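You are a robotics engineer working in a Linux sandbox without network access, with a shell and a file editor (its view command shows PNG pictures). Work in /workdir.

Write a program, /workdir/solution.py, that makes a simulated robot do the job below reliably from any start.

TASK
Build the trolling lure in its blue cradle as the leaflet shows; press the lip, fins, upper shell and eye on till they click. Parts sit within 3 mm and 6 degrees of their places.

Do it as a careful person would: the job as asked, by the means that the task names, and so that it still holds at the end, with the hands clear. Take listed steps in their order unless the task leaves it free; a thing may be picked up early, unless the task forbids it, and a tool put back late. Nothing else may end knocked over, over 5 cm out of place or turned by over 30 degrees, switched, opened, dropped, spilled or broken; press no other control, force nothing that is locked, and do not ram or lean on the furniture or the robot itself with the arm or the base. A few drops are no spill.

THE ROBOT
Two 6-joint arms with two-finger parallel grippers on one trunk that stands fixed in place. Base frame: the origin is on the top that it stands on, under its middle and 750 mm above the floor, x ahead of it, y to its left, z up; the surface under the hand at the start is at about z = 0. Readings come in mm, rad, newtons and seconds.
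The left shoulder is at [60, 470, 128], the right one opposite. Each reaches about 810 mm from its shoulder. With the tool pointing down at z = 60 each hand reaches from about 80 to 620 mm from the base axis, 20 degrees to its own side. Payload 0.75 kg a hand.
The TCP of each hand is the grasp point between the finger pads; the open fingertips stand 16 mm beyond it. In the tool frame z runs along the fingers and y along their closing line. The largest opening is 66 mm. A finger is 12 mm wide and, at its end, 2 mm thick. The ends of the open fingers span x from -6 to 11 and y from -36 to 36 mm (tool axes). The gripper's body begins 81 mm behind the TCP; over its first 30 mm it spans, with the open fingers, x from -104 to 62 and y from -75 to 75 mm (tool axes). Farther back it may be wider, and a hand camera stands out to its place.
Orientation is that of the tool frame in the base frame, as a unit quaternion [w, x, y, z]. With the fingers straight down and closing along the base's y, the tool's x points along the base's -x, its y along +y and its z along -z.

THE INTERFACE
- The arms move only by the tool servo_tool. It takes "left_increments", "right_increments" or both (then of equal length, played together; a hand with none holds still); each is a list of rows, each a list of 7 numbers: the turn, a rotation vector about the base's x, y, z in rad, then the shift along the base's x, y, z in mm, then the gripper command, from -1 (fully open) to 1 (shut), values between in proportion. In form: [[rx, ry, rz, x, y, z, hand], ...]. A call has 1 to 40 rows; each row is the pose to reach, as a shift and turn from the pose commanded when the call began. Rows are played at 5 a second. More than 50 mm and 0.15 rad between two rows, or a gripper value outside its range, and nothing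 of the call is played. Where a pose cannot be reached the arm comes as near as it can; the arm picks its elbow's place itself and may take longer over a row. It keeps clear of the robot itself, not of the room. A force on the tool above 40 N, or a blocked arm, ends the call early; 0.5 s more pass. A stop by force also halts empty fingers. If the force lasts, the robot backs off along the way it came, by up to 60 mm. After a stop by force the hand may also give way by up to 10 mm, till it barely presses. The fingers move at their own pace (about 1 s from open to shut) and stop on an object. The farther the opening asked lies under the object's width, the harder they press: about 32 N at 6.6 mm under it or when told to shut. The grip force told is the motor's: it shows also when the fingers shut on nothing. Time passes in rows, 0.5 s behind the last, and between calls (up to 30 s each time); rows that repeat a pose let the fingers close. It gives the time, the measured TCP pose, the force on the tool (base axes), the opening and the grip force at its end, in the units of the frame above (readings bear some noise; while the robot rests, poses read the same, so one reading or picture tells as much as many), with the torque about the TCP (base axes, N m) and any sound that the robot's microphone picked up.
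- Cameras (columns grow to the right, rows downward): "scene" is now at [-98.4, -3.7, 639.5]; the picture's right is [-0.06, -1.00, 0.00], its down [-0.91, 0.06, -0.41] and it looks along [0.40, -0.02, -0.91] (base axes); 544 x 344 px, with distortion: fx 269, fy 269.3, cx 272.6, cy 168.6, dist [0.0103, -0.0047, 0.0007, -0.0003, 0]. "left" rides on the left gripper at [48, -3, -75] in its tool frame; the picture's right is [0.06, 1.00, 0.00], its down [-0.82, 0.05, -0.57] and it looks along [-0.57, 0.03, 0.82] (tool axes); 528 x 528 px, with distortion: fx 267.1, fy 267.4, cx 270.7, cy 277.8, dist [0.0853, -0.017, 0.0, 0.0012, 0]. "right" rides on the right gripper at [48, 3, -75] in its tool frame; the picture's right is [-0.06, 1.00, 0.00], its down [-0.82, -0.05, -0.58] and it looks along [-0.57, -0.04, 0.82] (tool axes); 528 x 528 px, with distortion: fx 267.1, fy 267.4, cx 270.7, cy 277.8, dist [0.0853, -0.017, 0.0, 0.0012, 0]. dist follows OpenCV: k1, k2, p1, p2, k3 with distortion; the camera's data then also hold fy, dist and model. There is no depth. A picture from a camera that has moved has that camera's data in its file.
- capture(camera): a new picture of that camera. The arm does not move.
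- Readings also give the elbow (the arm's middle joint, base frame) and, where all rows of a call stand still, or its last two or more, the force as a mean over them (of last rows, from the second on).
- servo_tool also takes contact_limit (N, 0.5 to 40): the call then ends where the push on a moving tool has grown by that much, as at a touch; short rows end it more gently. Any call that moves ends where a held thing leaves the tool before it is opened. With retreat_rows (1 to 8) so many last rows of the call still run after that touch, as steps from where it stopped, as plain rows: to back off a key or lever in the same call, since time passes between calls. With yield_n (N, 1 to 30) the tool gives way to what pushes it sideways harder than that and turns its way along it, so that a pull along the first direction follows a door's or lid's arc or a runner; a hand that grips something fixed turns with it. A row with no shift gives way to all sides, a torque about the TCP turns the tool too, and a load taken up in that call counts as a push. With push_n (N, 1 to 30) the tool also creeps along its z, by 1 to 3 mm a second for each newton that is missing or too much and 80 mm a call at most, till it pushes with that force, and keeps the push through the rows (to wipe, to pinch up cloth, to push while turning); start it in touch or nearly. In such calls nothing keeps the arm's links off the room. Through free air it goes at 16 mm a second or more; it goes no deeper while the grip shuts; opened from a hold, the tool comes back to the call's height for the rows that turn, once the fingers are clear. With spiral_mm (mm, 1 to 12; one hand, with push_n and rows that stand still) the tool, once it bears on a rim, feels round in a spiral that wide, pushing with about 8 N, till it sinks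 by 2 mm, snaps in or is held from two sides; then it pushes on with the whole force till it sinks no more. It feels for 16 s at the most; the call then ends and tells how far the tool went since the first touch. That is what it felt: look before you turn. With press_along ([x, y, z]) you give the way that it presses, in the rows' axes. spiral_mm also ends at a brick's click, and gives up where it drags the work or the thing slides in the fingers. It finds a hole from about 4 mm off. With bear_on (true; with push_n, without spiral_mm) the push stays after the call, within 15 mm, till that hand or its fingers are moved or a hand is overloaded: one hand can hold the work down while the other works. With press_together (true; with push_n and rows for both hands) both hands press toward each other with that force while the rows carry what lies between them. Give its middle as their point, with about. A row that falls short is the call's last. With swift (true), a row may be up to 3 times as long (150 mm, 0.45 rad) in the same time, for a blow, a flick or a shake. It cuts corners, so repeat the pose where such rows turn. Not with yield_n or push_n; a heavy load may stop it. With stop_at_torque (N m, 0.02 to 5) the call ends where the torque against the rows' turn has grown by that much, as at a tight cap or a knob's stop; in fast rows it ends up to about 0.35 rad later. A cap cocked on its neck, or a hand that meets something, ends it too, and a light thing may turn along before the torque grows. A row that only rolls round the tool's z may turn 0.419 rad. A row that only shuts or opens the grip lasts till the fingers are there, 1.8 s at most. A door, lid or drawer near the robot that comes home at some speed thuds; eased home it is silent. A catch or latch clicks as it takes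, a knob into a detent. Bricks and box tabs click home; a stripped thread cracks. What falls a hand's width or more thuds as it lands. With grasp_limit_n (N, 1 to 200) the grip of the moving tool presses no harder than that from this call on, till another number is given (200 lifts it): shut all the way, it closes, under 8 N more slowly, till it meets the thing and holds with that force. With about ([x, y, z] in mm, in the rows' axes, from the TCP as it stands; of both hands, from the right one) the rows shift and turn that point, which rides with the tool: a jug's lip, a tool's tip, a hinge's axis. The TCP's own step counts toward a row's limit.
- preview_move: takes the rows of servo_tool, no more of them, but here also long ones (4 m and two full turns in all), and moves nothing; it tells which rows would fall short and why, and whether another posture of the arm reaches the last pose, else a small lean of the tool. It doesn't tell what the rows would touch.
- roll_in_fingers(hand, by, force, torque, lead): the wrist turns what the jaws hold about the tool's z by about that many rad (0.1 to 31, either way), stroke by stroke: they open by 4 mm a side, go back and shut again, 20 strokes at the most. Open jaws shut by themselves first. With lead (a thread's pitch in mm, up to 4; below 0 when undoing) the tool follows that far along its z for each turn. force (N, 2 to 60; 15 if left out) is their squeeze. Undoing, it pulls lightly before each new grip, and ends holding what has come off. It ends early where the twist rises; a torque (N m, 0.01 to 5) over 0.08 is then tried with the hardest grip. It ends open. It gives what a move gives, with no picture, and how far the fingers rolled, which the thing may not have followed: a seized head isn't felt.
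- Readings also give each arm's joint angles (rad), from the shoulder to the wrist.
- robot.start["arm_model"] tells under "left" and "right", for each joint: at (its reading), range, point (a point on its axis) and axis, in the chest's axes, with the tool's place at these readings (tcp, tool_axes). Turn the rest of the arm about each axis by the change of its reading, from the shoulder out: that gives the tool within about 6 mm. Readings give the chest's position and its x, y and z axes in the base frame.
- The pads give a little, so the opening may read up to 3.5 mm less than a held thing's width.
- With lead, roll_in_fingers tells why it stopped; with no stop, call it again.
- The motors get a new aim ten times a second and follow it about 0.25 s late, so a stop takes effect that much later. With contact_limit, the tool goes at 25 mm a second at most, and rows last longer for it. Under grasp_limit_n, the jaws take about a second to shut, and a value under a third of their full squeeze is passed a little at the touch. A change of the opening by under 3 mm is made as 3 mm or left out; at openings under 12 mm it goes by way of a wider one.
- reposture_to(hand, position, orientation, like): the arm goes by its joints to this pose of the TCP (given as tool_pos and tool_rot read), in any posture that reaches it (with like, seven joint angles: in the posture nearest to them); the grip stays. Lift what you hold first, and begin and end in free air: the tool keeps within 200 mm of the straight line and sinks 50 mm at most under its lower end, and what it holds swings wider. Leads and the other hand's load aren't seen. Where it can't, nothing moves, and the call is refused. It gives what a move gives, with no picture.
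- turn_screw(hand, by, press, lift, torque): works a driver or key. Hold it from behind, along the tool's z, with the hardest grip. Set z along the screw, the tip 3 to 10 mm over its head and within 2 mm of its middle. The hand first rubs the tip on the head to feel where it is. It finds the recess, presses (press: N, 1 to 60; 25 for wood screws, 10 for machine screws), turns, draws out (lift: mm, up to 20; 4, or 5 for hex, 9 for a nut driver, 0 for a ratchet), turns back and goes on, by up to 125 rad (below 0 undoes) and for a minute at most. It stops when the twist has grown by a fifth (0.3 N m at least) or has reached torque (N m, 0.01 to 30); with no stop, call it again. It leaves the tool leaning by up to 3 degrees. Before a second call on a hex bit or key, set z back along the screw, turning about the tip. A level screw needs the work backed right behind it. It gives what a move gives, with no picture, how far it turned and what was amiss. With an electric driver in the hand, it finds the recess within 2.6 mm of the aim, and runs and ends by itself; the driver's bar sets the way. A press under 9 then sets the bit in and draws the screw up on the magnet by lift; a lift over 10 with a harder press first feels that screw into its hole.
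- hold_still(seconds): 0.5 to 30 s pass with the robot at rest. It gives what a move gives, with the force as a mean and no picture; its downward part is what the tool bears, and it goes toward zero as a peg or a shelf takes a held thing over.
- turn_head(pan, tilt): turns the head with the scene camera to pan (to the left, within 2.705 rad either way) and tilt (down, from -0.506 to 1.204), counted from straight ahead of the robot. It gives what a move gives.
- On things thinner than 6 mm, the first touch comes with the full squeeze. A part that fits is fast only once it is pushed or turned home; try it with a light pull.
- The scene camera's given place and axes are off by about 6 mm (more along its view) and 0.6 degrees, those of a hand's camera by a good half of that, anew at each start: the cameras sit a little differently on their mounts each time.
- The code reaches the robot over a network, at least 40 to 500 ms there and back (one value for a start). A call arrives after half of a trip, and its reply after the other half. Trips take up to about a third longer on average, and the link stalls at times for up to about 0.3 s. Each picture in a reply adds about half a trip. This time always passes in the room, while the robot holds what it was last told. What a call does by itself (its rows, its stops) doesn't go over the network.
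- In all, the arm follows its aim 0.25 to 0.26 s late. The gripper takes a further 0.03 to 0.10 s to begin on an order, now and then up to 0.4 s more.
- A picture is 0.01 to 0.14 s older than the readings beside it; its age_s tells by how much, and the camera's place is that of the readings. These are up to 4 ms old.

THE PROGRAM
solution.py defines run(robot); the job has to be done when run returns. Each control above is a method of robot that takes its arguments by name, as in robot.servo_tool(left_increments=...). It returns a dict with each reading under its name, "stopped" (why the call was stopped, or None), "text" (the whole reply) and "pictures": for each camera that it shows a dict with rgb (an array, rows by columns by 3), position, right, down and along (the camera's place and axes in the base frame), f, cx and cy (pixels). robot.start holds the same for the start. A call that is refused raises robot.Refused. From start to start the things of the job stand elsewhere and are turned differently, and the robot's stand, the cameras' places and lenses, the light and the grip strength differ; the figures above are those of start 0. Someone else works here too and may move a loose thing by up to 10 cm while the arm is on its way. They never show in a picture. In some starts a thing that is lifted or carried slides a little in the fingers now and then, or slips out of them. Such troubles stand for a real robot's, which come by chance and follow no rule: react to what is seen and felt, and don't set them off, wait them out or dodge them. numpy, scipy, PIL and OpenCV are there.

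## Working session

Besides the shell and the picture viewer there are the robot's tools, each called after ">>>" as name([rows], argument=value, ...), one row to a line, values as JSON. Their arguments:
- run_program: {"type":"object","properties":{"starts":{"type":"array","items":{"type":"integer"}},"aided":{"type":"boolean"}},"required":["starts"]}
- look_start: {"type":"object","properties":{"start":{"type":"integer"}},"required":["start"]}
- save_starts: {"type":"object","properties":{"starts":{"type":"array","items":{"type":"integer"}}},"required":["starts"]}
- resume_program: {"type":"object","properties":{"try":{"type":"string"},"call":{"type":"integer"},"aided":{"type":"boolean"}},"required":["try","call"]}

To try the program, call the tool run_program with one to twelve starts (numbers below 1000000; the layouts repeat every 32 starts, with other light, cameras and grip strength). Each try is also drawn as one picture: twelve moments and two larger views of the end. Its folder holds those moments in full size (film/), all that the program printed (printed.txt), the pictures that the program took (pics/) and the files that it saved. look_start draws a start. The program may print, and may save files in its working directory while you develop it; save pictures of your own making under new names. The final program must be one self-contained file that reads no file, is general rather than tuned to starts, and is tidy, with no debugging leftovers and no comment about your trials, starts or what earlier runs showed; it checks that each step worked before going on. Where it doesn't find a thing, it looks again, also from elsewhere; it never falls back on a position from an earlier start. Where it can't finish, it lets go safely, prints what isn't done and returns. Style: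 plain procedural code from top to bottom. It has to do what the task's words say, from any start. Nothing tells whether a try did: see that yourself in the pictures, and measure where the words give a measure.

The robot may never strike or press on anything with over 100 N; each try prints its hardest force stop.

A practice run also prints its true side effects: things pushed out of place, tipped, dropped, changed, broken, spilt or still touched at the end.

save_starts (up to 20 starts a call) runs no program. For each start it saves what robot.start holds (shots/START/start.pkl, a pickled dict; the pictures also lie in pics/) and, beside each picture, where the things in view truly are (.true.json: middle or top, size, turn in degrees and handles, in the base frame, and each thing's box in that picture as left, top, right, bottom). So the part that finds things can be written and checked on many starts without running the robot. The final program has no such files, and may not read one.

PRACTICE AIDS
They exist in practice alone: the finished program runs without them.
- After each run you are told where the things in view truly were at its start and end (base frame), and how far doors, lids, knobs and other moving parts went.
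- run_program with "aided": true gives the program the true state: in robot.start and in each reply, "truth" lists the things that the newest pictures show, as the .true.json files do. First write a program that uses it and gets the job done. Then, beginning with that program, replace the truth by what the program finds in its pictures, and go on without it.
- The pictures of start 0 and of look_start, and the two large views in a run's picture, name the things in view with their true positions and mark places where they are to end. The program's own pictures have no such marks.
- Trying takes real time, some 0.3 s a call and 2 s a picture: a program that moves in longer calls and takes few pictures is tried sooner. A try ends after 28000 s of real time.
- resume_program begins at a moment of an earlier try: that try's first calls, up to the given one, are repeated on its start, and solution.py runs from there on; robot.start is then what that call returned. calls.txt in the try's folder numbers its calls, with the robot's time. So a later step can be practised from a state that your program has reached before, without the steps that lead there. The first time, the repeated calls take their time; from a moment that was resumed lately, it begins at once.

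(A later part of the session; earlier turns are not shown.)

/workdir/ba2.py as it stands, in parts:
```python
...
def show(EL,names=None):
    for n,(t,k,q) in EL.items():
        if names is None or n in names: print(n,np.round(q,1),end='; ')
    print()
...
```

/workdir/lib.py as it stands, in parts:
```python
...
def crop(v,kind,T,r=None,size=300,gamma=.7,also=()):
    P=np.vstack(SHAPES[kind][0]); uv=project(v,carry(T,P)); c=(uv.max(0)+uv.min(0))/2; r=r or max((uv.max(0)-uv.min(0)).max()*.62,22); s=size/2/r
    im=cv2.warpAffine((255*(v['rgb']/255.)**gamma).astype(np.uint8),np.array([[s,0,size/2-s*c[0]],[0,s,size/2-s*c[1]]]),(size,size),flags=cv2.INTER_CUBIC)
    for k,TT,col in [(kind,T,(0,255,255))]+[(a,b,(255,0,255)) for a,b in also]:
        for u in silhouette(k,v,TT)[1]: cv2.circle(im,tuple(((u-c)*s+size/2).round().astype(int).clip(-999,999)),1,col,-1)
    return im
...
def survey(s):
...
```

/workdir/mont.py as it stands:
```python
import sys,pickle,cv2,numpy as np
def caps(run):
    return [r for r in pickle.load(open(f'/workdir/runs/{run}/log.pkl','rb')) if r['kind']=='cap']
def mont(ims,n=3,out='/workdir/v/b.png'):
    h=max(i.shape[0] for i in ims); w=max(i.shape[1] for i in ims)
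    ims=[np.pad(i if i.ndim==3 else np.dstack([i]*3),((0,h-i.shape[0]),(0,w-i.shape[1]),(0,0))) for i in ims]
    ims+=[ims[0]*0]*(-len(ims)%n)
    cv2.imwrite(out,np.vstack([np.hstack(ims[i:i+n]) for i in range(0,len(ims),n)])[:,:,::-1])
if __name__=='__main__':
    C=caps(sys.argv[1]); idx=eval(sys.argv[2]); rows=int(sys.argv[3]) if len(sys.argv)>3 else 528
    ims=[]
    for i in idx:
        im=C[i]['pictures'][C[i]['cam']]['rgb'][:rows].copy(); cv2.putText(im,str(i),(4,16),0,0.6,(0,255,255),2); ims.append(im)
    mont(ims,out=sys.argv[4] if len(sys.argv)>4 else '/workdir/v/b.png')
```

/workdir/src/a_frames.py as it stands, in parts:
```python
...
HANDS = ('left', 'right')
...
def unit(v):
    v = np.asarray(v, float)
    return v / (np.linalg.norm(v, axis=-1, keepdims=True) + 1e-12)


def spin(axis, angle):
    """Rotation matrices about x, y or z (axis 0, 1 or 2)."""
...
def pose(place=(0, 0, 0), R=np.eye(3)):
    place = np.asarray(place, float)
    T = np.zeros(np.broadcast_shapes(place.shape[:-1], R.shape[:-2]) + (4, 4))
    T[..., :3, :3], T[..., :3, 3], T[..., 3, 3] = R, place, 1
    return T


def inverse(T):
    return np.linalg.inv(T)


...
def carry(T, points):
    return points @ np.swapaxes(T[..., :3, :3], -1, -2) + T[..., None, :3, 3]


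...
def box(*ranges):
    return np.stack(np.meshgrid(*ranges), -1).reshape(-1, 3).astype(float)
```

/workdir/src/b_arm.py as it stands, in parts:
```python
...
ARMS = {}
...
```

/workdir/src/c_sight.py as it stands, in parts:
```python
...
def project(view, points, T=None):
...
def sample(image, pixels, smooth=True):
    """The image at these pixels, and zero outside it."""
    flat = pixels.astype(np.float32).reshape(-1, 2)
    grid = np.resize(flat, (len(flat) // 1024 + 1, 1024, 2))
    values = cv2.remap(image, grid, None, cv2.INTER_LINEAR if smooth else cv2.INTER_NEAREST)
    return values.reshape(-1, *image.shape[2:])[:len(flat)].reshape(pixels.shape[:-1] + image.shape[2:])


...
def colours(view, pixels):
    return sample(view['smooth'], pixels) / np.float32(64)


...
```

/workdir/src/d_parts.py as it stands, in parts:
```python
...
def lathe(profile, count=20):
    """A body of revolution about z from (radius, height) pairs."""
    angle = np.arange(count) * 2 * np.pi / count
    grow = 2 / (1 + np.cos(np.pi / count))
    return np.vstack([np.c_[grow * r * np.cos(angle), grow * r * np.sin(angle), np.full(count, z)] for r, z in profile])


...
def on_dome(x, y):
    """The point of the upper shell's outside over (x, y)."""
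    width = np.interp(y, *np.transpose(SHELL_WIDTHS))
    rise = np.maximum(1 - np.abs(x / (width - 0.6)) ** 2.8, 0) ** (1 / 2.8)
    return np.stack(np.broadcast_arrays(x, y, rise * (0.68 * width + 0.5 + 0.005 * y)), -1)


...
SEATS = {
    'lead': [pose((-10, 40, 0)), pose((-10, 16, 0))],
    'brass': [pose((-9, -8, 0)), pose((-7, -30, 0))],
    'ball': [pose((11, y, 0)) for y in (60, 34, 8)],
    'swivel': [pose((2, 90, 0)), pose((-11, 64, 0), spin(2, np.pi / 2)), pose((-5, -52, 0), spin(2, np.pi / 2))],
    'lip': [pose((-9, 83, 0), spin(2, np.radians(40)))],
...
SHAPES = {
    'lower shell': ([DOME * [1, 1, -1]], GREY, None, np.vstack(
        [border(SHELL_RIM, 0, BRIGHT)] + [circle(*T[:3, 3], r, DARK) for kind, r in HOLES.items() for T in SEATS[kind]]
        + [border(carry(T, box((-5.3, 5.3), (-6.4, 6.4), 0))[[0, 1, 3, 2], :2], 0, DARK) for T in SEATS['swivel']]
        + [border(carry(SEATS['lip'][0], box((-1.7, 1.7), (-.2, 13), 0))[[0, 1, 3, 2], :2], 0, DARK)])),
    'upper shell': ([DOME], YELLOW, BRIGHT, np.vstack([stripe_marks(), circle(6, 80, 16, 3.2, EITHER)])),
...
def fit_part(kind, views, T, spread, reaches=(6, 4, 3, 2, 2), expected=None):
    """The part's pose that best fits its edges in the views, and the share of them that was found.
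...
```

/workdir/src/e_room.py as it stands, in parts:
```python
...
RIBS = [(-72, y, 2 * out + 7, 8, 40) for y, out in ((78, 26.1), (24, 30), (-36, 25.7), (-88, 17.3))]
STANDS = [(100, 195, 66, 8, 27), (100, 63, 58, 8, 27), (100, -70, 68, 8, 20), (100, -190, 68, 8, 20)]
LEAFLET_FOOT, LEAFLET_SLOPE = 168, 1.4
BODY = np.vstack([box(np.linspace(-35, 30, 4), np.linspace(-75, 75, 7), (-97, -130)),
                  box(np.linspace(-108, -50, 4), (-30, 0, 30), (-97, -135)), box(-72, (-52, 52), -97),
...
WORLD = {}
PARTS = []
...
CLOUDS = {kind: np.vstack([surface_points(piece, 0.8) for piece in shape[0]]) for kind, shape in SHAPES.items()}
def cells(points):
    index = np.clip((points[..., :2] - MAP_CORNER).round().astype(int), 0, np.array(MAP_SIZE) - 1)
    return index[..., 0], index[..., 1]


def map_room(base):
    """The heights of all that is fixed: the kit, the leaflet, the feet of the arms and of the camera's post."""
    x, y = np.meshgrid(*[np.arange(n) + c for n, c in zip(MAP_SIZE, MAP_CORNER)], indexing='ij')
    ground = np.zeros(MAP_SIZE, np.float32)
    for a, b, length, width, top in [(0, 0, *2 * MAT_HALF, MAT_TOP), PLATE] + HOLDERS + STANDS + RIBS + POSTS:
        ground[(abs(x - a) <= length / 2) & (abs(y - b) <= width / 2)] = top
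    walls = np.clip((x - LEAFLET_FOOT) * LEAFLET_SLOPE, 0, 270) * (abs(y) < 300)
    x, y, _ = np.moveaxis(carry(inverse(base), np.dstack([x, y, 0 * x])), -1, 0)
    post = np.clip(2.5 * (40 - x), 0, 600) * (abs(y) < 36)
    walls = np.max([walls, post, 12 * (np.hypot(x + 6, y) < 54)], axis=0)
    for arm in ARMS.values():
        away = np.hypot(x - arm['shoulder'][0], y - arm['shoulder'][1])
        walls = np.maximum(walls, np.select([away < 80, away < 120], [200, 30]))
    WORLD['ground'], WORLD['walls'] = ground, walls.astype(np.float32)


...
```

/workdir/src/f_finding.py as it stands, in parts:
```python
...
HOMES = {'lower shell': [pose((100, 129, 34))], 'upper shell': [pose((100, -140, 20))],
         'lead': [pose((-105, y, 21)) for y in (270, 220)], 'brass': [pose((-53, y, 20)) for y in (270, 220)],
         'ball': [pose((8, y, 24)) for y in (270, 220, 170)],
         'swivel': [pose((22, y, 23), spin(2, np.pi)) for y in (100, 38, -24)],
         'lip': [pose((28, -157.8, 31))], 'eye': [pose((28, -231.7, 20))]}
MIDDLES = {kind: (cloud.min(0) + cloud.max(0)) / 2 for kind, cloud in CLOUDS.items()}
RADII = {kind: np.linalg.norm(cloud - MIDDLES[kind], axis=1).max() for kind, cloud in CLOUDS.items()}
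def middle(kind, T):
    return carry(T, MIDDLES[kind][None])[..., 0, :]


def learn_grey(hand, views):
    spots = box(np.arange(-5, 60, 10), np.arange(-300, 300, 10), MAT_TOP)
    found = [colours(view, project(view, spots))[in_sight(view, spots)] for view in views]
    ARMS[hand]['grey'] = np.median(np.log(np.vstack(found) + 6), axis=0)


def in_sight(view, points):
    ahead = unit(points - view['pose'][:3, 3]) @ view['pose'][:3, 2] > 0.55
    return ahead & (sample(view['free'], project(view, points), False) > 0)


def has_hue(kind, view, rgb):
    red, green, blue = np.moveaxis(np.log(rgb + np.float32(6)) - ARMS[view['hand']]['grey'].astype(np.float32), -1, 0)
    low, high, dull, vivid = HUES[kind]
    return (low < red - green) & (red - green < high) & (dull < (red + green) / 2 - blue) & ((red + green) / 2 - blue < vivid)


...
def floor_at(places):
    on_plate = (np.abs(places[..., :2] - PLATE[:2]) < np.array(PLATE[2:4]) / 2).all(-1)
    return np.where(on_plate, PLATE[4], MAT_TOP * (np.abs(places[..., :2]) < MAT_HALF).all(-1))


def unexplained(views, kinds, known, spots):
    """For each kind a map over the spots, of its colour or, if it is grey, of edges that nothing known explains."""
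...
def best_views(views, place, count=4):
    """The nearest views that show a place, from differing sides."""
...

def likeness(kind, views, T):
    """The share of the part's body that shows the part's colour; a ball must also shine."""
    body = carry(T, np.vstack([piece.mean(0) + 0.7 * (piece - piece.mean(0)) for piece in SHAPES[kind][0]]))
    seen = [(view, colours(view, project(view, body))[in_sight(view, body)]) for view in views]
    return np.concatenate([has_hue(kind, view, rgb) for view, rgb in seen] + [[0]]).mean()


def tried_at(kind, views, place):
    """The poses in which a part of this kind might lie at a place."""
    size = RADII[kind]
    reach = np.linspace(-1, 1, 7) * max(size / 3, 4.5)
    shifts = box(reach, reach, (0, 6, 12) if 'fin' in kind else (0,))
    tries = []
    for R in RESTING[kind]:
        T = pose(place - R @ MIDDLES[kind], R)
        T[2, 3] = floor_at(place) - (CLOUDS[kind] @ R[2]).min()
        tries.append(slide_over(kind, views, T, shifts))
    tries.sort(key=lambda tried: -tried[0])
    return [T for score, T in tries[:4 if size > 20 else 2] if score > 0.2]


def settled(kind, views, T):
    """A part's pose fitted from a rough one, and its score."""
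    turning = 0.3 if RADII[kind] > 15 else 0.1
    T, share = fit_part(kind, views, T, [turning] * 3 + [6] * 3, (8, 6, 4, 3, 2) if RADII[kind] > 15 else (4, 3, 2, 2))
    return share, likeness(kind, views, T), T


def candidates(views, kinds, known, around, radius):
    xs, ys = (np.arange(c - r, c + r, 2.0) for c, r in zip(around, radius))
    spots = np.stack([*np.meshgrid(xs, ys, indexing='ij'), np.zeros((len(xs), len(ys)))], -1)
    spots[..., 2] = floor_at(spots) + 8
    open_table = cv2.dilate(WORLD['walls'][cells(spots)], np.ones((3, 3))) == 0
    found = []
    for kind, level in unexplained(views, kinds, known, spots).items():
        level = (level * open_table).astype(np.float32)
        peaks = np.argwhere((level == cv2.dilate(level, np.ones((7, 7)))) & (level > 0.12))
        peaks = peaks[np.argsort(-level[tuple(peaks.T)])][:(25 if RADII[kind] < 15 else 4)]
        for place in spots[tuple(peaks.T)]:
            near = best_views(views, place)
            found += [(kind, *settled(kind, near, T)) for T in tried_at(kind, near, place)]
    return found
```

```bash
cd /workdir; python3 - <<'E'
s=open('src/d_parts.py').read()
s=s.replace("(0.68 * width + 0.5 + 0.005 * y)","(0.68 * width + 0.5)")
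open('src/d_parts.py','w').write(s)
s=open('src/e_room.py').read()
s=s.replace("LEAFLET_FOOT, LEAFLET_SLOPE = 168, 1.4\n","LEAFLET_HALF = 210\n")
s=s.replace('''def map_room(base):
    """The heights of all that is fixed: the kit, the leaflet, the feet of the arms and of the camera's post."""''',
'''def map_room(base, leaflet=pose((160, 0, 0)), half=290):
    """The heights of all that is fixed: the kit, the leaflet, the feet of the arms and of the camera's post."""''')
s=s.replace("""    walls = np.clip((x - LEAFLET_FOOT) * LEAFLET_SLOPE, 0, 270) * (abs(y) < 300)
    x, y, _ = np.moveaxis(carry(inverse(base), np.dstack([x, y, 0 * x])), -1, 0)
""","""    table = np.dstack([x, y, 0 * x])
    x, y, _ = np.moveaxis(carry(inverse(leaflet), table), -1, 0)
    walls = np.clip(1.9 * x, 0, 270) * (abs(y) < half) * (x < 200)
    x, y, _ = np.moveaxis(carry(inverse(base), table), -1, 0)
""")
s=s.replace("(100, 195, 66, 8, 27), (100, 63, 58, 8, 27)","(100, 197, 64, 8, 27), (100, 68, 56, 8, 27)")
open('src/e_room.py','w').write(s)
s=open('src/f_finding.py').read()
a=s.index("def likeness"); b=s.index("def tried_at")
s=s[:a]+'''def likeness(kind, views, T):
    """The share of the part's body that shows the part's colour."""
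    body = carry(T, MIDDLES[kind] + 0.8 * (CLOUDS[kind][::len(CLOUDS[kind]) // 100] - MIDDLES[kind]))
    return np.concatenate([has_hue(kind, view, colours(view, project(view, body))[in_sight(view, body)])
                           for view in views] + [[0]]).mean()


def shine(views, place):
    """How much a highlight stands out on a ball at this place, from 0 to 1."""
    inner = place + box(*[np.linspace(-2.8, 2.8, 7)] * 3)
    ratios = [0.0]
    for view in views:
        ray = unit(place - view['pose'][:3, 3])
        across = unit(np.cross(ray, (1, 0, 0)))
        rim = place + lathe([(5, 0)]) @ np.array([across, np.cross(ray, across), ray])
        values = [colours(view, project(view, points)).min(-1) + 12 for points in (inner, rim)]
        ratios.append(np.percentile(values[0], 99) / max(np.percentile(values[0], 65), np.percentile(values[1], 80)))
    return np.clip((np.mean(ratios[1:] or ratios) - 1.1) / 0.5, 0, 1)


'''+s[b:]
a=s.index("def settled"); 
s=s[:a]+'''def settled(kind, views, T):
    """A part fitted from a rough pose, with a score for how well the pictures bear it out."""
    turning = 0.3 if RADII[kind] > 15 else 0.1
    T, share = fit_part(kind, views, T, [turning] * 3 + [6] * 3, (8, 6, 4, 3, 2) if RADII[kind] > 15 else (4, 3, 2, 2))
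    if kind == 'ball':
        share = np.sqrt(min(share, 0.5) * shine(views, T[:3, 3]))
    sunk = (floor_at(carry(T, CLOUDS[kind])) - carry(T, CLOUDS[kind])[:, 2]).max()
    score = share * min(likeness(kind, views, T) / 0.4, 1) * (-16 < sunk < 4 or kind == 'swivel' or 'shell' in kind)
    return {'kind': kind, 'pose': T, 'score': score, 'hand': None, 'seat': None}


def candidates(views, kinds, known, around, radius):
    xs, ys = (np.arange(c - r, c + r, 2.0) for c, r in zip(around, radius))
    spots = np.stack([*np.meshgrid(xs, ys, indexing='ij'), np.zeros((len(xs), len(ys)))], -1)
    spots[..., 2] = floor_at(spots) + 8
    open_table = cv2.dilate(WORLD['walls'][cells(spots)], np.ones((7, 7))) == 0
    found = []
    for kind, level in unexplained(views, kinds, known, spots).items():
        level = (level * open_table).astype(np.float32)
        peaks = np.argwhere((level == cv2.dilate(level, np.ones((5, 5)))) & (level > 0.12))
        peaks = peaks[np.argsort(-level[tuple(peaks.T)])][:(25 if RADII[kind] < 15 else 4)]
        for place in spots[tuple(peaks.T)]:
            near = best_views(views, place)
            found += [settled(kind, near, T) for T in tried_at(kind, near, place)]
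    return found


def apart(part, other):
    """Whether two parts can both be where they are said to be."""
    inner = [carry(one['pose'], MIDDLES[one['kind']] + 0.7 * (CLOUDS[one['kind']][::8] - MIDDLES[one['kind']]))[:, :2]
             for one in (part, other)]
    return cKDTree(inner[0]).query(inner[1])[0].min() > 1.5


def missing():
    return {kind: count for kind in SHAPES
            if (count := len(SEATS.get(kind, [0])) - sum(part['kind'] == kind for part in PARTS)) > 0}


def accept(found, least):
    for part in sorted(found, key=lambda part: -part['score']):
        if part['score'] > least * SURE[part['kind']] and part['kind'] in missing() and all(
                apart(part, other) for other in PARTS if other['hand'] is None):
            PARTS.append(part)


def find_parts(views, around=(0, 0), radius=(250, 480)):
    """Adds to the known parts those of the missing ones that these views show."""
    accept([settled(kind, best_views(views, middle(kind, T)), T) for kind in missing() for T in HOMES.get(kind, [])
            if (np.abs(T[:2, 3] - around) < radius).all()], 1.4)
    for kinds in (('lower shell', 'upper shell'), ('tail fin', 'belly fin', 'back fin', 'eye', 'brass'),
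                  ('ball', 'lead'), ('lip', 'swivel')):
        kinds = [kind for kind in kinds if kind in missing()]
        if kinds:
            accept(candidates(views, kinds, PARTS, around, radius), 1.0)


def find_leaflet(views):
    """The pose of the middle of the leaflet's lower edge, or None."""
    xs, ys = np.arange(130, 220.0), np.arange(-360, 360.0)
    spots = np.stack([*np.meshgrid(xs, ys, indexing='ij'), np.zeros((len(xs), len(ys)))], -1)
    rise, weight = 0, 0.1
    for view in views:
        seen = in_sight(view, spots)
        value = np.log(colours(view, project(view, spots)).mean(-1) + 12)
        step = np.roll(value, -5, 0) - np.roll(value, 1, 0)
        rise, weight = rise + seen * np.clip(step / 0.3, -1, 1), weight + seen
    along = np.r_[np.arange(-206, 207, 4), np.outer((-1, 1), np.arange(216, 260, 4)).ravel()]
    tries = box(np.arange(154, 190), np.arange(-90, 91, 3), np.radians(np.arange(-4, 4.1, 0.5)))
    points = np.dstack([tries[:, 1:2] + along - ys[0], tries[:, :1] - tries[:, 2:] * along - xs[0]])
    score = (sample((rise / weight).astype(np.float32), points) * np.sign(LEAFLET_HALF - np.abs(along))).mean(1)
    x, y, yaw = tries[score.argmax()]
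    return pose((x, y, 0), spin(2, yaw)) if score.max() > 0.3 else None
'''
s=s.replace("MIDDLES = {","""SURE = {'lower shell': .45, 'upper shell': .42, 'lead': .36, 'brass': .3, 'ball': .3, 'swivel': .45, 'lip': .42,
        'belly fin': .45, 'back fin': .45, 'tail fin': .45, 'eye': .42}
MIDDLES = {""")
s=s.replace("max(size / 3, 4.5)","max(size / 3, 5.4)")
open('src/f_finding.py','w').write(s)
E
cat > t7.py <<'E'
from lib import *
def prep(s):
    V,th=survey(s); map_room(ARMS['left']['base']); PARTS.clear()
    for h in HANDS: learn_grey(h,[v for v in V if v['hand']==h])
    return V,th
if __name__=='__main__':
  _acc=accept; ALL=[]
  def accept(found,least): ALL.extend(found); _acc(found,least)
  for s in eval(sys.argv[1]):
    V,th=prep(s); t=time.time(); ALL.clear()
    Lf=find_leaflet(V)
    if Lf is not None: map_room(ARMS['left']['base'],Lf,216)
    find_parts(V); o=[]
    for p in PARTS:
        e=min([np.linalg.norm(middle(p['kind'],p['pose'])-c) for k,c,_ in th if k==p['kind']]+[99])
        if p['kind'] not in('swivel','lower shell','upper shell') or e>3: o.append('%s%d%s'%(p['kind'][:2],100*p['score'],'' if e<1.5 else '(%.0f)'%e if e<6 else '(BAD%s)'%middle(p['kind'],p['pose']).astype(int)))
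    bad=sorted([p for p in ALL if min(np.linalg.norm(middle(p['kind'],p['pose'])-c)-(RADII[k] if k==p['kind'] else 0) for k,c,_ in th)>0 and not any(p is q for q in PARTS) and all(apart(p,q) for q in PARTS)],key=lambda p:-p['score']/SURE[p['kind']])
    print(s,'%.0fs'%(time.time()-t),None if Lf is None else Lf[:2,3].astype(int),*o,missing() or '','| next',*['%s%d%s'%(p['kind'][:2],100*p['score'],middle(p['kind'],p['pose']).astype(int)) for p in bad[:1]])
E
python3 t7.py "range(32,40)" > v/o1.txt & python3 t7.py "range(40,48)" > v/o2.txt; wait; cat v/o1.txt v/o2.txt
```

```text
32 9s [177  -3] ta76(2) ba74 be66(2) ey55 br44 br42 le81 le80 ba63(2) ba53(2) ba53(3) {'lip': 1} | next
33 9s [183  42] ey80(2) ba75 be72(2) ta72(2) br55 br42 le57 ba53(4) ba52(2) ba52(3) {'lead': 1, 'lip': 1} | next
34 7s [184  90] li59 ey80(2) be76 ta71(2) ba68 br57 br49 le63 ba60(2) le46 ba46(2) ba43(3)  | next
35 7s [176  12] ba70 li61 ey83(2) be77 ta76(2) ba72 br62 br54 le70 ba59(2) ba53(3) {'lead': 1} | next
36 7s [179  45] li64 ey83(2) ta82(2) ba79 be71(2) br55 br46 ba49(2) ba46(4) le42 ba42(2) le37  | next
37 8s [180 -12] be80 ey76(2) ba72(2) ta71(2) br58 br44 le64 le60 ba57(3) ba55(2) ba47 {'lip': 1} | next
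38 8s [165 -42] ba70(2) ey85 ta80(2) be69 ba64(2) br55 br53 ba58(3) ba55(3) le48 le45(2) {'lip': 1} | next
39 9s [187 -24] ba77 ey71 ta68 br57 be45(2) br45 ba62 ba55 le50 ba50(2) le40 {'lip': 1} | next
40 9s [186  60] ey79(2) be75(2) ba74 ta73(3) br49 br43 ba57(2) ba53 le50 ba47(2) le41 {'lip': 1} | next
41 8s [180 -36] ba70(2) ey81 ta74(2) be74(2) ba71 br59 br47 le60 ba48(2) le47 ba45(2) li69  | next
42 8s None ey81 be77(2) ba76 ta70(2) br54 br51(2) ba60 ba56(3) le48 le42(BAD[-254   87    7]) ba33(BAD[ -19 -249   14]) li69  | next
43 8s [171  18] ba70 be80(2) ey80 ta67(2) ba62 br59 br55(2) ba57(2) le45 le39(2) li73 {'ball': 1} | next
44 9s [173  12] ey75 ta71(3) be70 ba70 br54 br49 ba61(3) ba57(2) ba56(3) le40(BAD[  6 334   6]) le36 {'lip': 1} | next
45 9s [177 -66] ey82 be76(2) ba72 ta68(3) br58 br55 ba53(2) ba51 le45 le38 {'ball': 1, 'lip': 1} | next
46 8s [183 -12] ta79(2) ey78(2) be67 ba65 br54 br51 le50 ba46(4) ba44 ba44(2) le44 li57  | next
47 7s [173   9] li63 ey83(2) ta80(2) ba72 be61(2) br48 br45 le61 ba54(3) ba53(3) ba50(5) {'lead': 1} | next
```

```bash
cd /workdir; cat > t14.py <<'E'
from t7 import *
ims=[]
for s,k in ((32,'lip'),(37,'lip'),(45,'lip'),(33,'lead'),(47,'lead'),(47,'ball')):
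    V,th=prep(s); find_parts(V)
    for kk,c,t in th:
        if kk==k and min([np.linalg.norm(middle(k,p['pose'])-c) for p in PARTS if p['kind']==k]+[99])>4:
            near=best_views(V,c); F=[settled(k,near,T) for T in tried_at(k,near,c)]+[settled(k,near,T) for T in HOMES[k] if np.linalg.norm(middle(k,T)-c)<9]
            if not F: print(s,k,'none'); continue
            p=max(F,key=lambda p:p['score']); print(s,k,c,t['yaw'],'score %.2f'%p['score'],'like %.2f'%likeness(k,near,p['pose']),middle(k,p['pose']))
            ims+=([crop(v,k,p['pose'],size=200,gamma=.6) for v in near]+[np.zeros((200,200,3),np.uint8)]*4)[:4]; break
mont(ims,8)
E
python3 t14.py
```

```text
37 lip [  28. -133.   31.] -130.0 score 0.59 like 0.62 [  27.53 -132.59   31.57]
45 lip [ 10. -87.  12.] 9.0 score 0.75 like 1.00 [ 10.15 -86.74  12.39]
47 ball [  4. 417.   6.] 147.0 score 0.51 like 1.00 [  2.71 413.13   6.38]
```

View /workdir/v/b.png

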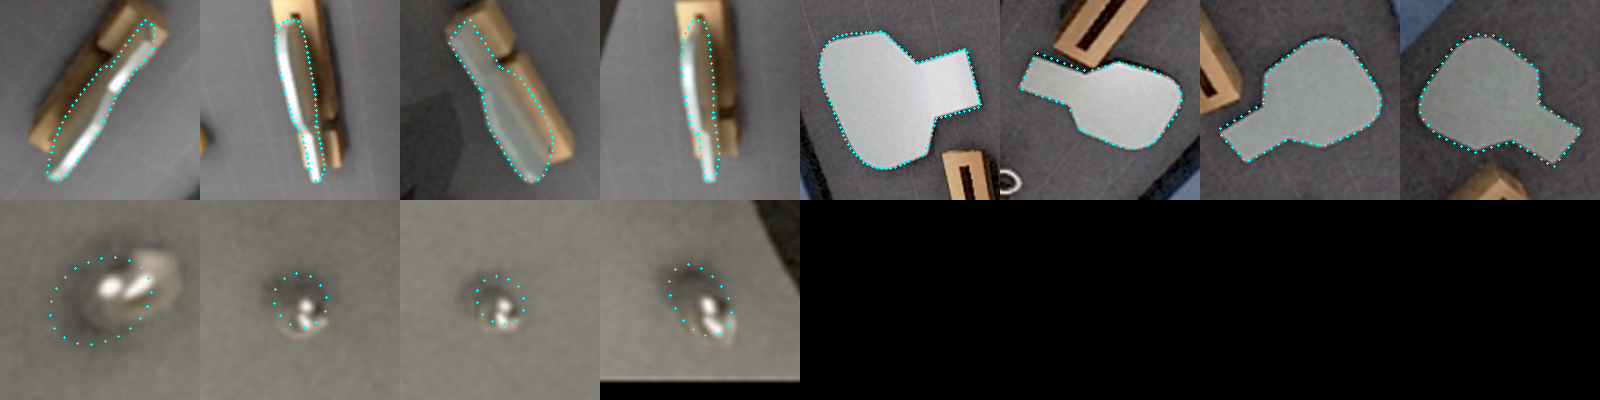

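```bash
cd /workdir; ls; wc -l src/*.py *.py | tail -40
```

```text
EL.pkl
EL2.pkl
EL3.pkl
V.pkl
__pycache__
an1.py
an2.py
an3.py
an4.py
an5.py
an6.py
an7.py
ba.py
ba2.py
ba3.py
ba4.py
build.py
dev.py
dome.pkl
exp.py
geo.py
grid.pkl
harness.py
lib.py
mont.py
old
pics
plot.py
runs
shots
solution.py
src
start0
t1.py
t10.py
t11.py
t12.py
t13.py
t14.py
t2.py
t3.py
t4.py
t5.py
t6.py
t7.py
t8.py
t9.py
tex.pkl
v
   210 src/b_arm.py
   259 src/c_sight.py
   161 src/d_parts.py
   155 src/e_room.py
   251 src/f_finding.py
    28 an1.py
    13 an2.py
    17 an3.py
    18 an4.py
    14 an5.py
    17 an6.py
    14 an7.py
   115 ba.py
    56 ba2.py
    24 ba3.py
    20 ba4.py
     7 build.py
    31 dev.py
    26 exp.py
    30 geo.py
    80 harness.py
    48 lib.py
    14 mont.py
    16 plot.py
   947 solution.py
    26 t1.py
    27 t10.py
    33 t11.py
    19 t12.py
    18 t13.py
    11 t14.py
    31 t2.py
     6 t3.py
    12 t4.py
    41 t5.py
    21 t6.py
    18 t7.py
    13 t8.py
    34 t9.py
  2966 total
```

```bash
cd /workdir; cat src/a_frames.py src/b_arm.py
```

```text
"""Builds the trolling lure in its cradle.

Lengths are in mm, angles in rad. Poses are 4 x 4 matrices in the mat's frame (origin under the
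mat's middle, x away from the robot, y toward the cradle's nose, z up from the table) unless they
are called readings, which are in the robot's base frame.
"""
import cv2
import numpy as np
from scipy.spatial import ConvexHull, cKDTree
from scipy.spatial.transform import Rotation

HANDS = ('left', 'right')
OTHER = {'left': 'right', 'right': 'left'}
UP = np.array([0.0, 0.0, 1.0])
DOWN = np.diag([-1.0, 1.0, -1.0])


# ---------------------------------------------------------------- frames

def unit(v):
    v = np.asarray(v, float)
    return v / (np.linalg.norm(v, axis=-1, keepdims=True) + 1e-12)


def spin(axis, angle):
    """Rotation matrices about x, y or z (axis 0, 1 or 2)."""
    i, j = (axis + 1) % 3, (axis + 2) % 3
    R = np.zeros(np.shape(angle) + (3, 3))
    R[..., axis, axis] = 1
    R[..., i, i] = R[..., j, j] = np.cos(angle)
    R[..., j, i] = np.sin(angle)
    R[..., i, j] = -np.sin(angle)
    return R


def turn(vector):
    vector = np.asarray(vector, float)
    return Rotation.from_rotvec(vector.reshape(-1, 3)).as_matrix().reshape(vector.shape + (3,))


def turn_vector(R):
    return Rotation.from_matrix(R.reshape(-1, 3, 3)).as_rotvec().reshape(R.shape[:-1])


def pose(place=(0, 0, 0), R=np.eye(3)):
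    place = np.asarray(place, float)
    T = np.zeros(np.broadcast_shapes(place.shape[:-1], R.shape[:-2]) + (4, 4))
    T[..., :3, :3], T[..., :3, 3], T[..., 3, 3] = R, place, 1
    return T


def inverse(T):
    return np.linalg.inv(T)


def nudged(T, step):
    """T turned by step[:3] and shifted by step[3:], both in its own axes."""
    return T @ pose(step[..., 3:], turn(step[..., :3]))


def gap(A, B):
    """The step that nudges A to B."""
    D = inverse(A) @ B
    return np.concatenate([turn_vector(D[..., :3, :3]), D[..., :3, 3]], -1)


def shifted(T, by):
    return pose(by) @ T


def carry(T, points):
    return points @ np.swapaxes(T[..., :3, :3], -1, -2) + T[..., None, :3, 3]


def displaced(T, step):
    """T turned about its own origin by step[:3] and shifted by step[3:], both in the outer axes."""
    return pose(T[..., :3, 3] + step[..., 3:], turn(step[..., :3]) @ T[..., :3, :3])


def displacement(A, B):
    return np.concatenate([turn_vector(B[..., :3, :3] @ inverse(A[..., :3, :3])), B[..., :3, 3] - A[..., :3, 3]], -1)


def box(*ranges):
    return np.stack(np.meshgrid(*ranges), -1).reshape(-1, 3).astype(float)


# ---------------------------------------------------------------- the arms

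JOINT_LOW = np.array([-2.9, -1.2, 0.3, -1.5, 0.4, -2.9])
JOINT_HIGH = np.array([2.9, 1.35, 2.7, 1.5, 2.12, 2.9])
FRICTION_BAND = np.array([2.8, 18.0, 8.5, 1.5, 4.0, 1.5]) / 1000
# The tool's own frame has the axes of the reading and its origin between the fingers' ends.
FINGER_ENDS = np.array([4.2, 0.0, 16.0])
# How far off each may be: joint zeros, sag, the base on the mat, the camera on its mount, the fingers.
CALIBRATION_SPREAD = np.array([.03] * 6 + [.015] * 3 + [.005, .005, .02, 10, 10, 2] + [.006] * 3 + [3] * 3
                              + [.7, 2, .7])
POSE_NOISE = np.array([.0012] * 3 + [.2] * 3)
ARMS = {}


def read_pose(reply, hand):
    w, x, y, z = reply[hand + '_tool_rot']
    return pose(reply[hand + '_tool_pos'], Rotation.from_quat([x, y, z, w]).as_matrix())


def forward(hand, q):
    """The reading that belongs to these joint angles."""
    upper, fore, tool = ARMS[hand]['links']
    A = spin(2, q[..., 0]) @ spin(1, q[..., 1])
    B = A @ spin(1, q[..., 2])
    R = B @ spin(2, q[..., 3]) @ spin(1, q[..., 4]) @ spin(2, q[..., 5])
    return pose(ARMS[hand]['shoulder'] + upper * A[..., 2] + fore * B[..., 2] + tool * R[..., 2], R)


def backward(hand, reading):
    """The joint angles of a reading; out of reach, the elbow comes out straight."""
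    upper, fore, tool = ARMS[hand]['links']
    wrist = reading[..., :3, 3] - tool * reading[..., :3, 2] - ARMS[hand]['shoulder']
    waist = np.arctan2(wrist[..., 1], wrist[..., 0])
    bend = np.arccos(np.clip(((wrist ** 2).sum(-1) - upper ** 2 - fore ** 2) / (2 * upper * fore), -1, 1))
    lean = (np.arctan2(np.hypot(wrist[..., 0], wrist[..., 1]), wrist[..., 2])
            - np.arctan2(fore * np.sin(bend), upper + fore * np.cos(bend)))
    W = spin(1, -lean - bend) @ spin(2, -waist) @ reading[..., :3, :3]
    return np.stack([waist, lean, bend, np.arctan2(W[..., 1, 2], W[..., 0, 2]),
                     np.arccos(np.clip(W[..., 2, 2], -1, 1)), np.arctan2(W[..., 2, 1], -W[..., 2, 0])], -1)


def joint_errors(q, calibration):
    errors = calibration[..., :6] + 0 * q
    upper, fore = np.sin(q[..., 1]), np.sin(q[..., 1] + q[..., 2])
    errors[..., 1] += calibration[..., 6] * upper + calibration[..., 7] * fore
    errors[..., 2] += calibration[..., 8] * fore
    return errors


def base_pose(hand, calibration):
    """Takes the base frame to the mat's frame, with corrections about the hand's shoulder."""
    shoulder = pose(ARMS[hand]['shoulder'])
    return ARMS[hand]['base'] @ nudged(shoulder, calibration[..., 9:15]) @ inverse(shoulder)


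def true_pose(hand, q, calibration):
    return (base_pose(hand, calibration) @ forward(hand, q + joint_errors(q, calibration))
            @ pose(FINGER_ENDS + calibration[..., 21:]))


def lens_pose(hand, q, calibration):
    return true_pose(hand, q, calibration) @ nudged(ARMS[hand]['mount'], calibration[..., 15:21])


def tool(hand):
    """Where the hand truly is."""
    return true_pose(hand, ARMS[hand]['q'], ARMS[hand]['calibration'])


def joints_for(hand, T):
    calibration = ARMS[hand]['calibration']
    q = backward(hand, inverse(base_pose(hand, calibration)) @ T @ pose(-FINGER_ENDS - calibration[21:]))
    return q - joint_errors(q, calibration)


def joint_room(hand, T):
    """How far the joints stay from their limits at T; below zero it is out of reach."""
    q = joints_for(hand, T)
    return np.minimum(q - JOINT_LOW, JOINT_HIGH - q).min(-1)


def slopes(function, x, size):
    """The value of a function of many rows at x, and its derivatives along the last axis."""
    values = function(x + np.vstack([0 * size, np.diag(size)]))
    return values[0], np.moveaxis(values[1:] - values[0], 0, -1) / size


def calibrate(hand):
    """Fits the arm's errors to all that its camera has told about its own place."""
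    arm = ARMS[hand]
    q, seen, certainty = (np.array(column) for column in zip(*arm['sightings']))
    x = arm['calibration']
    for attempt in range(3):
        miss, J = slopes(lambda c: gap(seen, lens_pose(hand, q, c[:, None])), x, CALIBRATION_SPREAD / 100)
        surprise = np.einsum('ni,nij,nj->n', miss, certainty, miss)
        W = certainty / (1 + surprise / 12)[:, None, None] if attempt else certainty
        H = np.einsum('nia,nij,njb->ab', J, W, J, optimize=True) + np.diag(CALIBRATION_SPREAD ** -2)
        g = np.einsum('nia,nij,nj->a', J, W, miss, optimize=True) + x / CALIBRATION_SPREAD ** 2
        H[15:21, 15:21] += arm['mount certainty']
        g[15:21] += arm['mount certainty'] @ (x[15:21] - arm['mount error'])
        x = x - np.linalg.solve(H, g)
    arm['calibration'], arm['doubt'] = x, np.linalg.inv(H)


def meet_arms(robot):
    for hand in HANDS:
        model = robot.start['arm_model'][hand]
        points = np.array([model['point'][k] for k in (1, 3, 5)] + [model['tcp']])
        reading = read_pose(robot.start, hand)
        ARMS[hand] = {
            'shoulder': points[0] + robot.start['chest position'],
            'links': np.linalg.norm(np.diff(points, axis=0), axis=1),
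            'mount': inverse(reading @ pose(FINGER_ENDS)) @ picture_pose(robot.start['pictures'][hand]),
            'base': pose(), 'calibration': np.zeros(24), 'doubt': np.diag(CALIBRATION_SPREAD ** 2),
            'mount error': np.zeros(6), 'mount certainty': np.zeros((6, 6)), 'sightings': [],
            'slack': np.zeros(6), 'grip': -1.0, 'width': robot.start[hand + '_gripper_width']}
        ARMS[hand]['q'] = backward(hand, reading)


# ---------------------------------------------------------------- moving
#
# Each joint rests somewhere inside a band of friction about its command. 'slack' follows how far
# the command is ahead of the joint, so that a move can take up that play.

def note_reply(reply, hand=None, commanded=0.0):
    for side in HANDS:
        arm = ARMS[side]
        q = backward(side, read_pose(reply, side))
        arm['slack'] = arm['slack'] + (commanded if side == hand else 0) - (q - arm['q'])
        arm['slack'] = np.clip(arm['slack'], -FRICTION_BAND, FRICTION_BAND)
        arm['q'], arm['width'] = q, reply[side + '_gripper_width']
    return reply


def play(robot, hand, path, hold=1, **options):
    """Commands a path of readings, which begins at the present command."""
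    arm = ARMS[hand]
    aim = arm['q'] + arm['slack']
    start = forward(hand, aim)
    path = np.concatenate([path] + [path[-1:]] * hold)
    rows = np.c_[turn_vector(path[:, :3, :3] @ start[:3, :3].T).round(5),
                 (path[:, :3, 3] - start[:3, 3]).round(3), np.full(len(path), arm['grip'])]
    reply = robot.servo_tool(**{hand + '_increments': rows.tolist()}, **options)
    note_reply(reply, hand, backward(hand, path[-1]) - aim)
    if reply['stopped']:
        arm['slack'] = np.zeros(6)
    return reply


def slide(robot, hand, by, pace=4.0, hold=1, **options):
    """Shifts the command along a line, without turning it."""
    arm = ARMS[hand]
    by = np.asarray(by, float) @ base_pose(hand, arm['calibration'])[:3, :3]
    count = int(np.clip(np.ceil(np.linalg.norm(by) / pace), 1, 40 - hold))
    path = shifted(forward(hand, arm['q'] + arm['slack']), np.outer(np.arange(1, count + 1) / count, by))
    return play(robot, hand, path, hold, **options)


def move(robot, hand, T, pace=30.0):
    """Goes to T along a straight line, with the wrist turning the way its joints allow."""
    arm = ARMS[hand]
    goal = joints_for(hand, T)
    while True:
        aim = arm['q'] + arm['slack']
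        ahead = np.clip(arm['slack'] + 3 * (goal - arm['q']), -FRICTION_BAND, FRICTION_BAND)
        ends = forward(hand, np.array([aim, goal + ahead]))
        line = ends[1, :3, 3] - ends[0, :3, 3]
        swing = turn_vector(forward(hand, np.linspace(aim, goal, 21)[1:])[:, :3, :3]
                            @ inverse(forward(hand, np.linspace(aim, goal, 21)[:-1])[:, :3, :3]))
        count = int(max(np.linalg.norm(line) / pace, 20 * np.linalg.norm(swing, axis=1).max() / 0.11)) + 2
        share = np.arange(1, count + 1) / count
        share = (share - 0.25 * np.sin(2 * np.pi * share) / (2 * np.pi))[:38, None]
        path = forward(hand, aim + share * (goal + ahead - aim))
        path[:, :3, 3] = ends[0, :3, 3] + share * line
        reply = play(robot, hand, path, 2)
        if reply['stopped'] or count <= 38:
            return reply


def shift_command(hand, wanted):
    """The shift of the command that takes up the joints' play and then moves the tool as wanted."""
    arm = ARMS[hand]
    T = tool(hand)
    J = slopes(lambda q: gap(T, true_pose(hand, q, arm['calibration'])), arm['q'], np.full(6, 1e-4))[1]
    to_joints, to_tool = np.linalg.inv(J)[:, 3:] @ T[:3, :3].T, T[:3, :3] @ J[3:]
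    by = np.array(wanted, float)
    for _ in range(60):
        ahead = arm['slack'] + to_joints @ by
        by += 0.4 * (wanted - to_tool @ (ahead - np.clip(ahead, -FRICTION_BAND, FRICTION_BAND)))
    return by


def settle(robot, hand, T, within=0.3, tries=8):
    """Brings the tool from nearby to T in small steps; tells whether it got there."""
    for _ in range(2):
        if np.linalg.norm(gap(tool(hand), T)[:3]) > 0.02:
            move(robot, hand, T, 8.0)
    for _ in range(tries):
        miss = T[:3, 3] - tool(hand)[:3, 3]
        if np.hypot(miss[0], miss[1]) < within and abs(miss[2]) < 2 * within:
            return True
        slide(robot, hand, shift_command(hand, miss), hold=2)
    return False


def open_to(robot, hand, width):
    ARMS[hand]['grip'] = float(np.clip(1 - width / 33, -1, 1))
    return slide(robot, hand, (0, 0, 0), hold=1)
```

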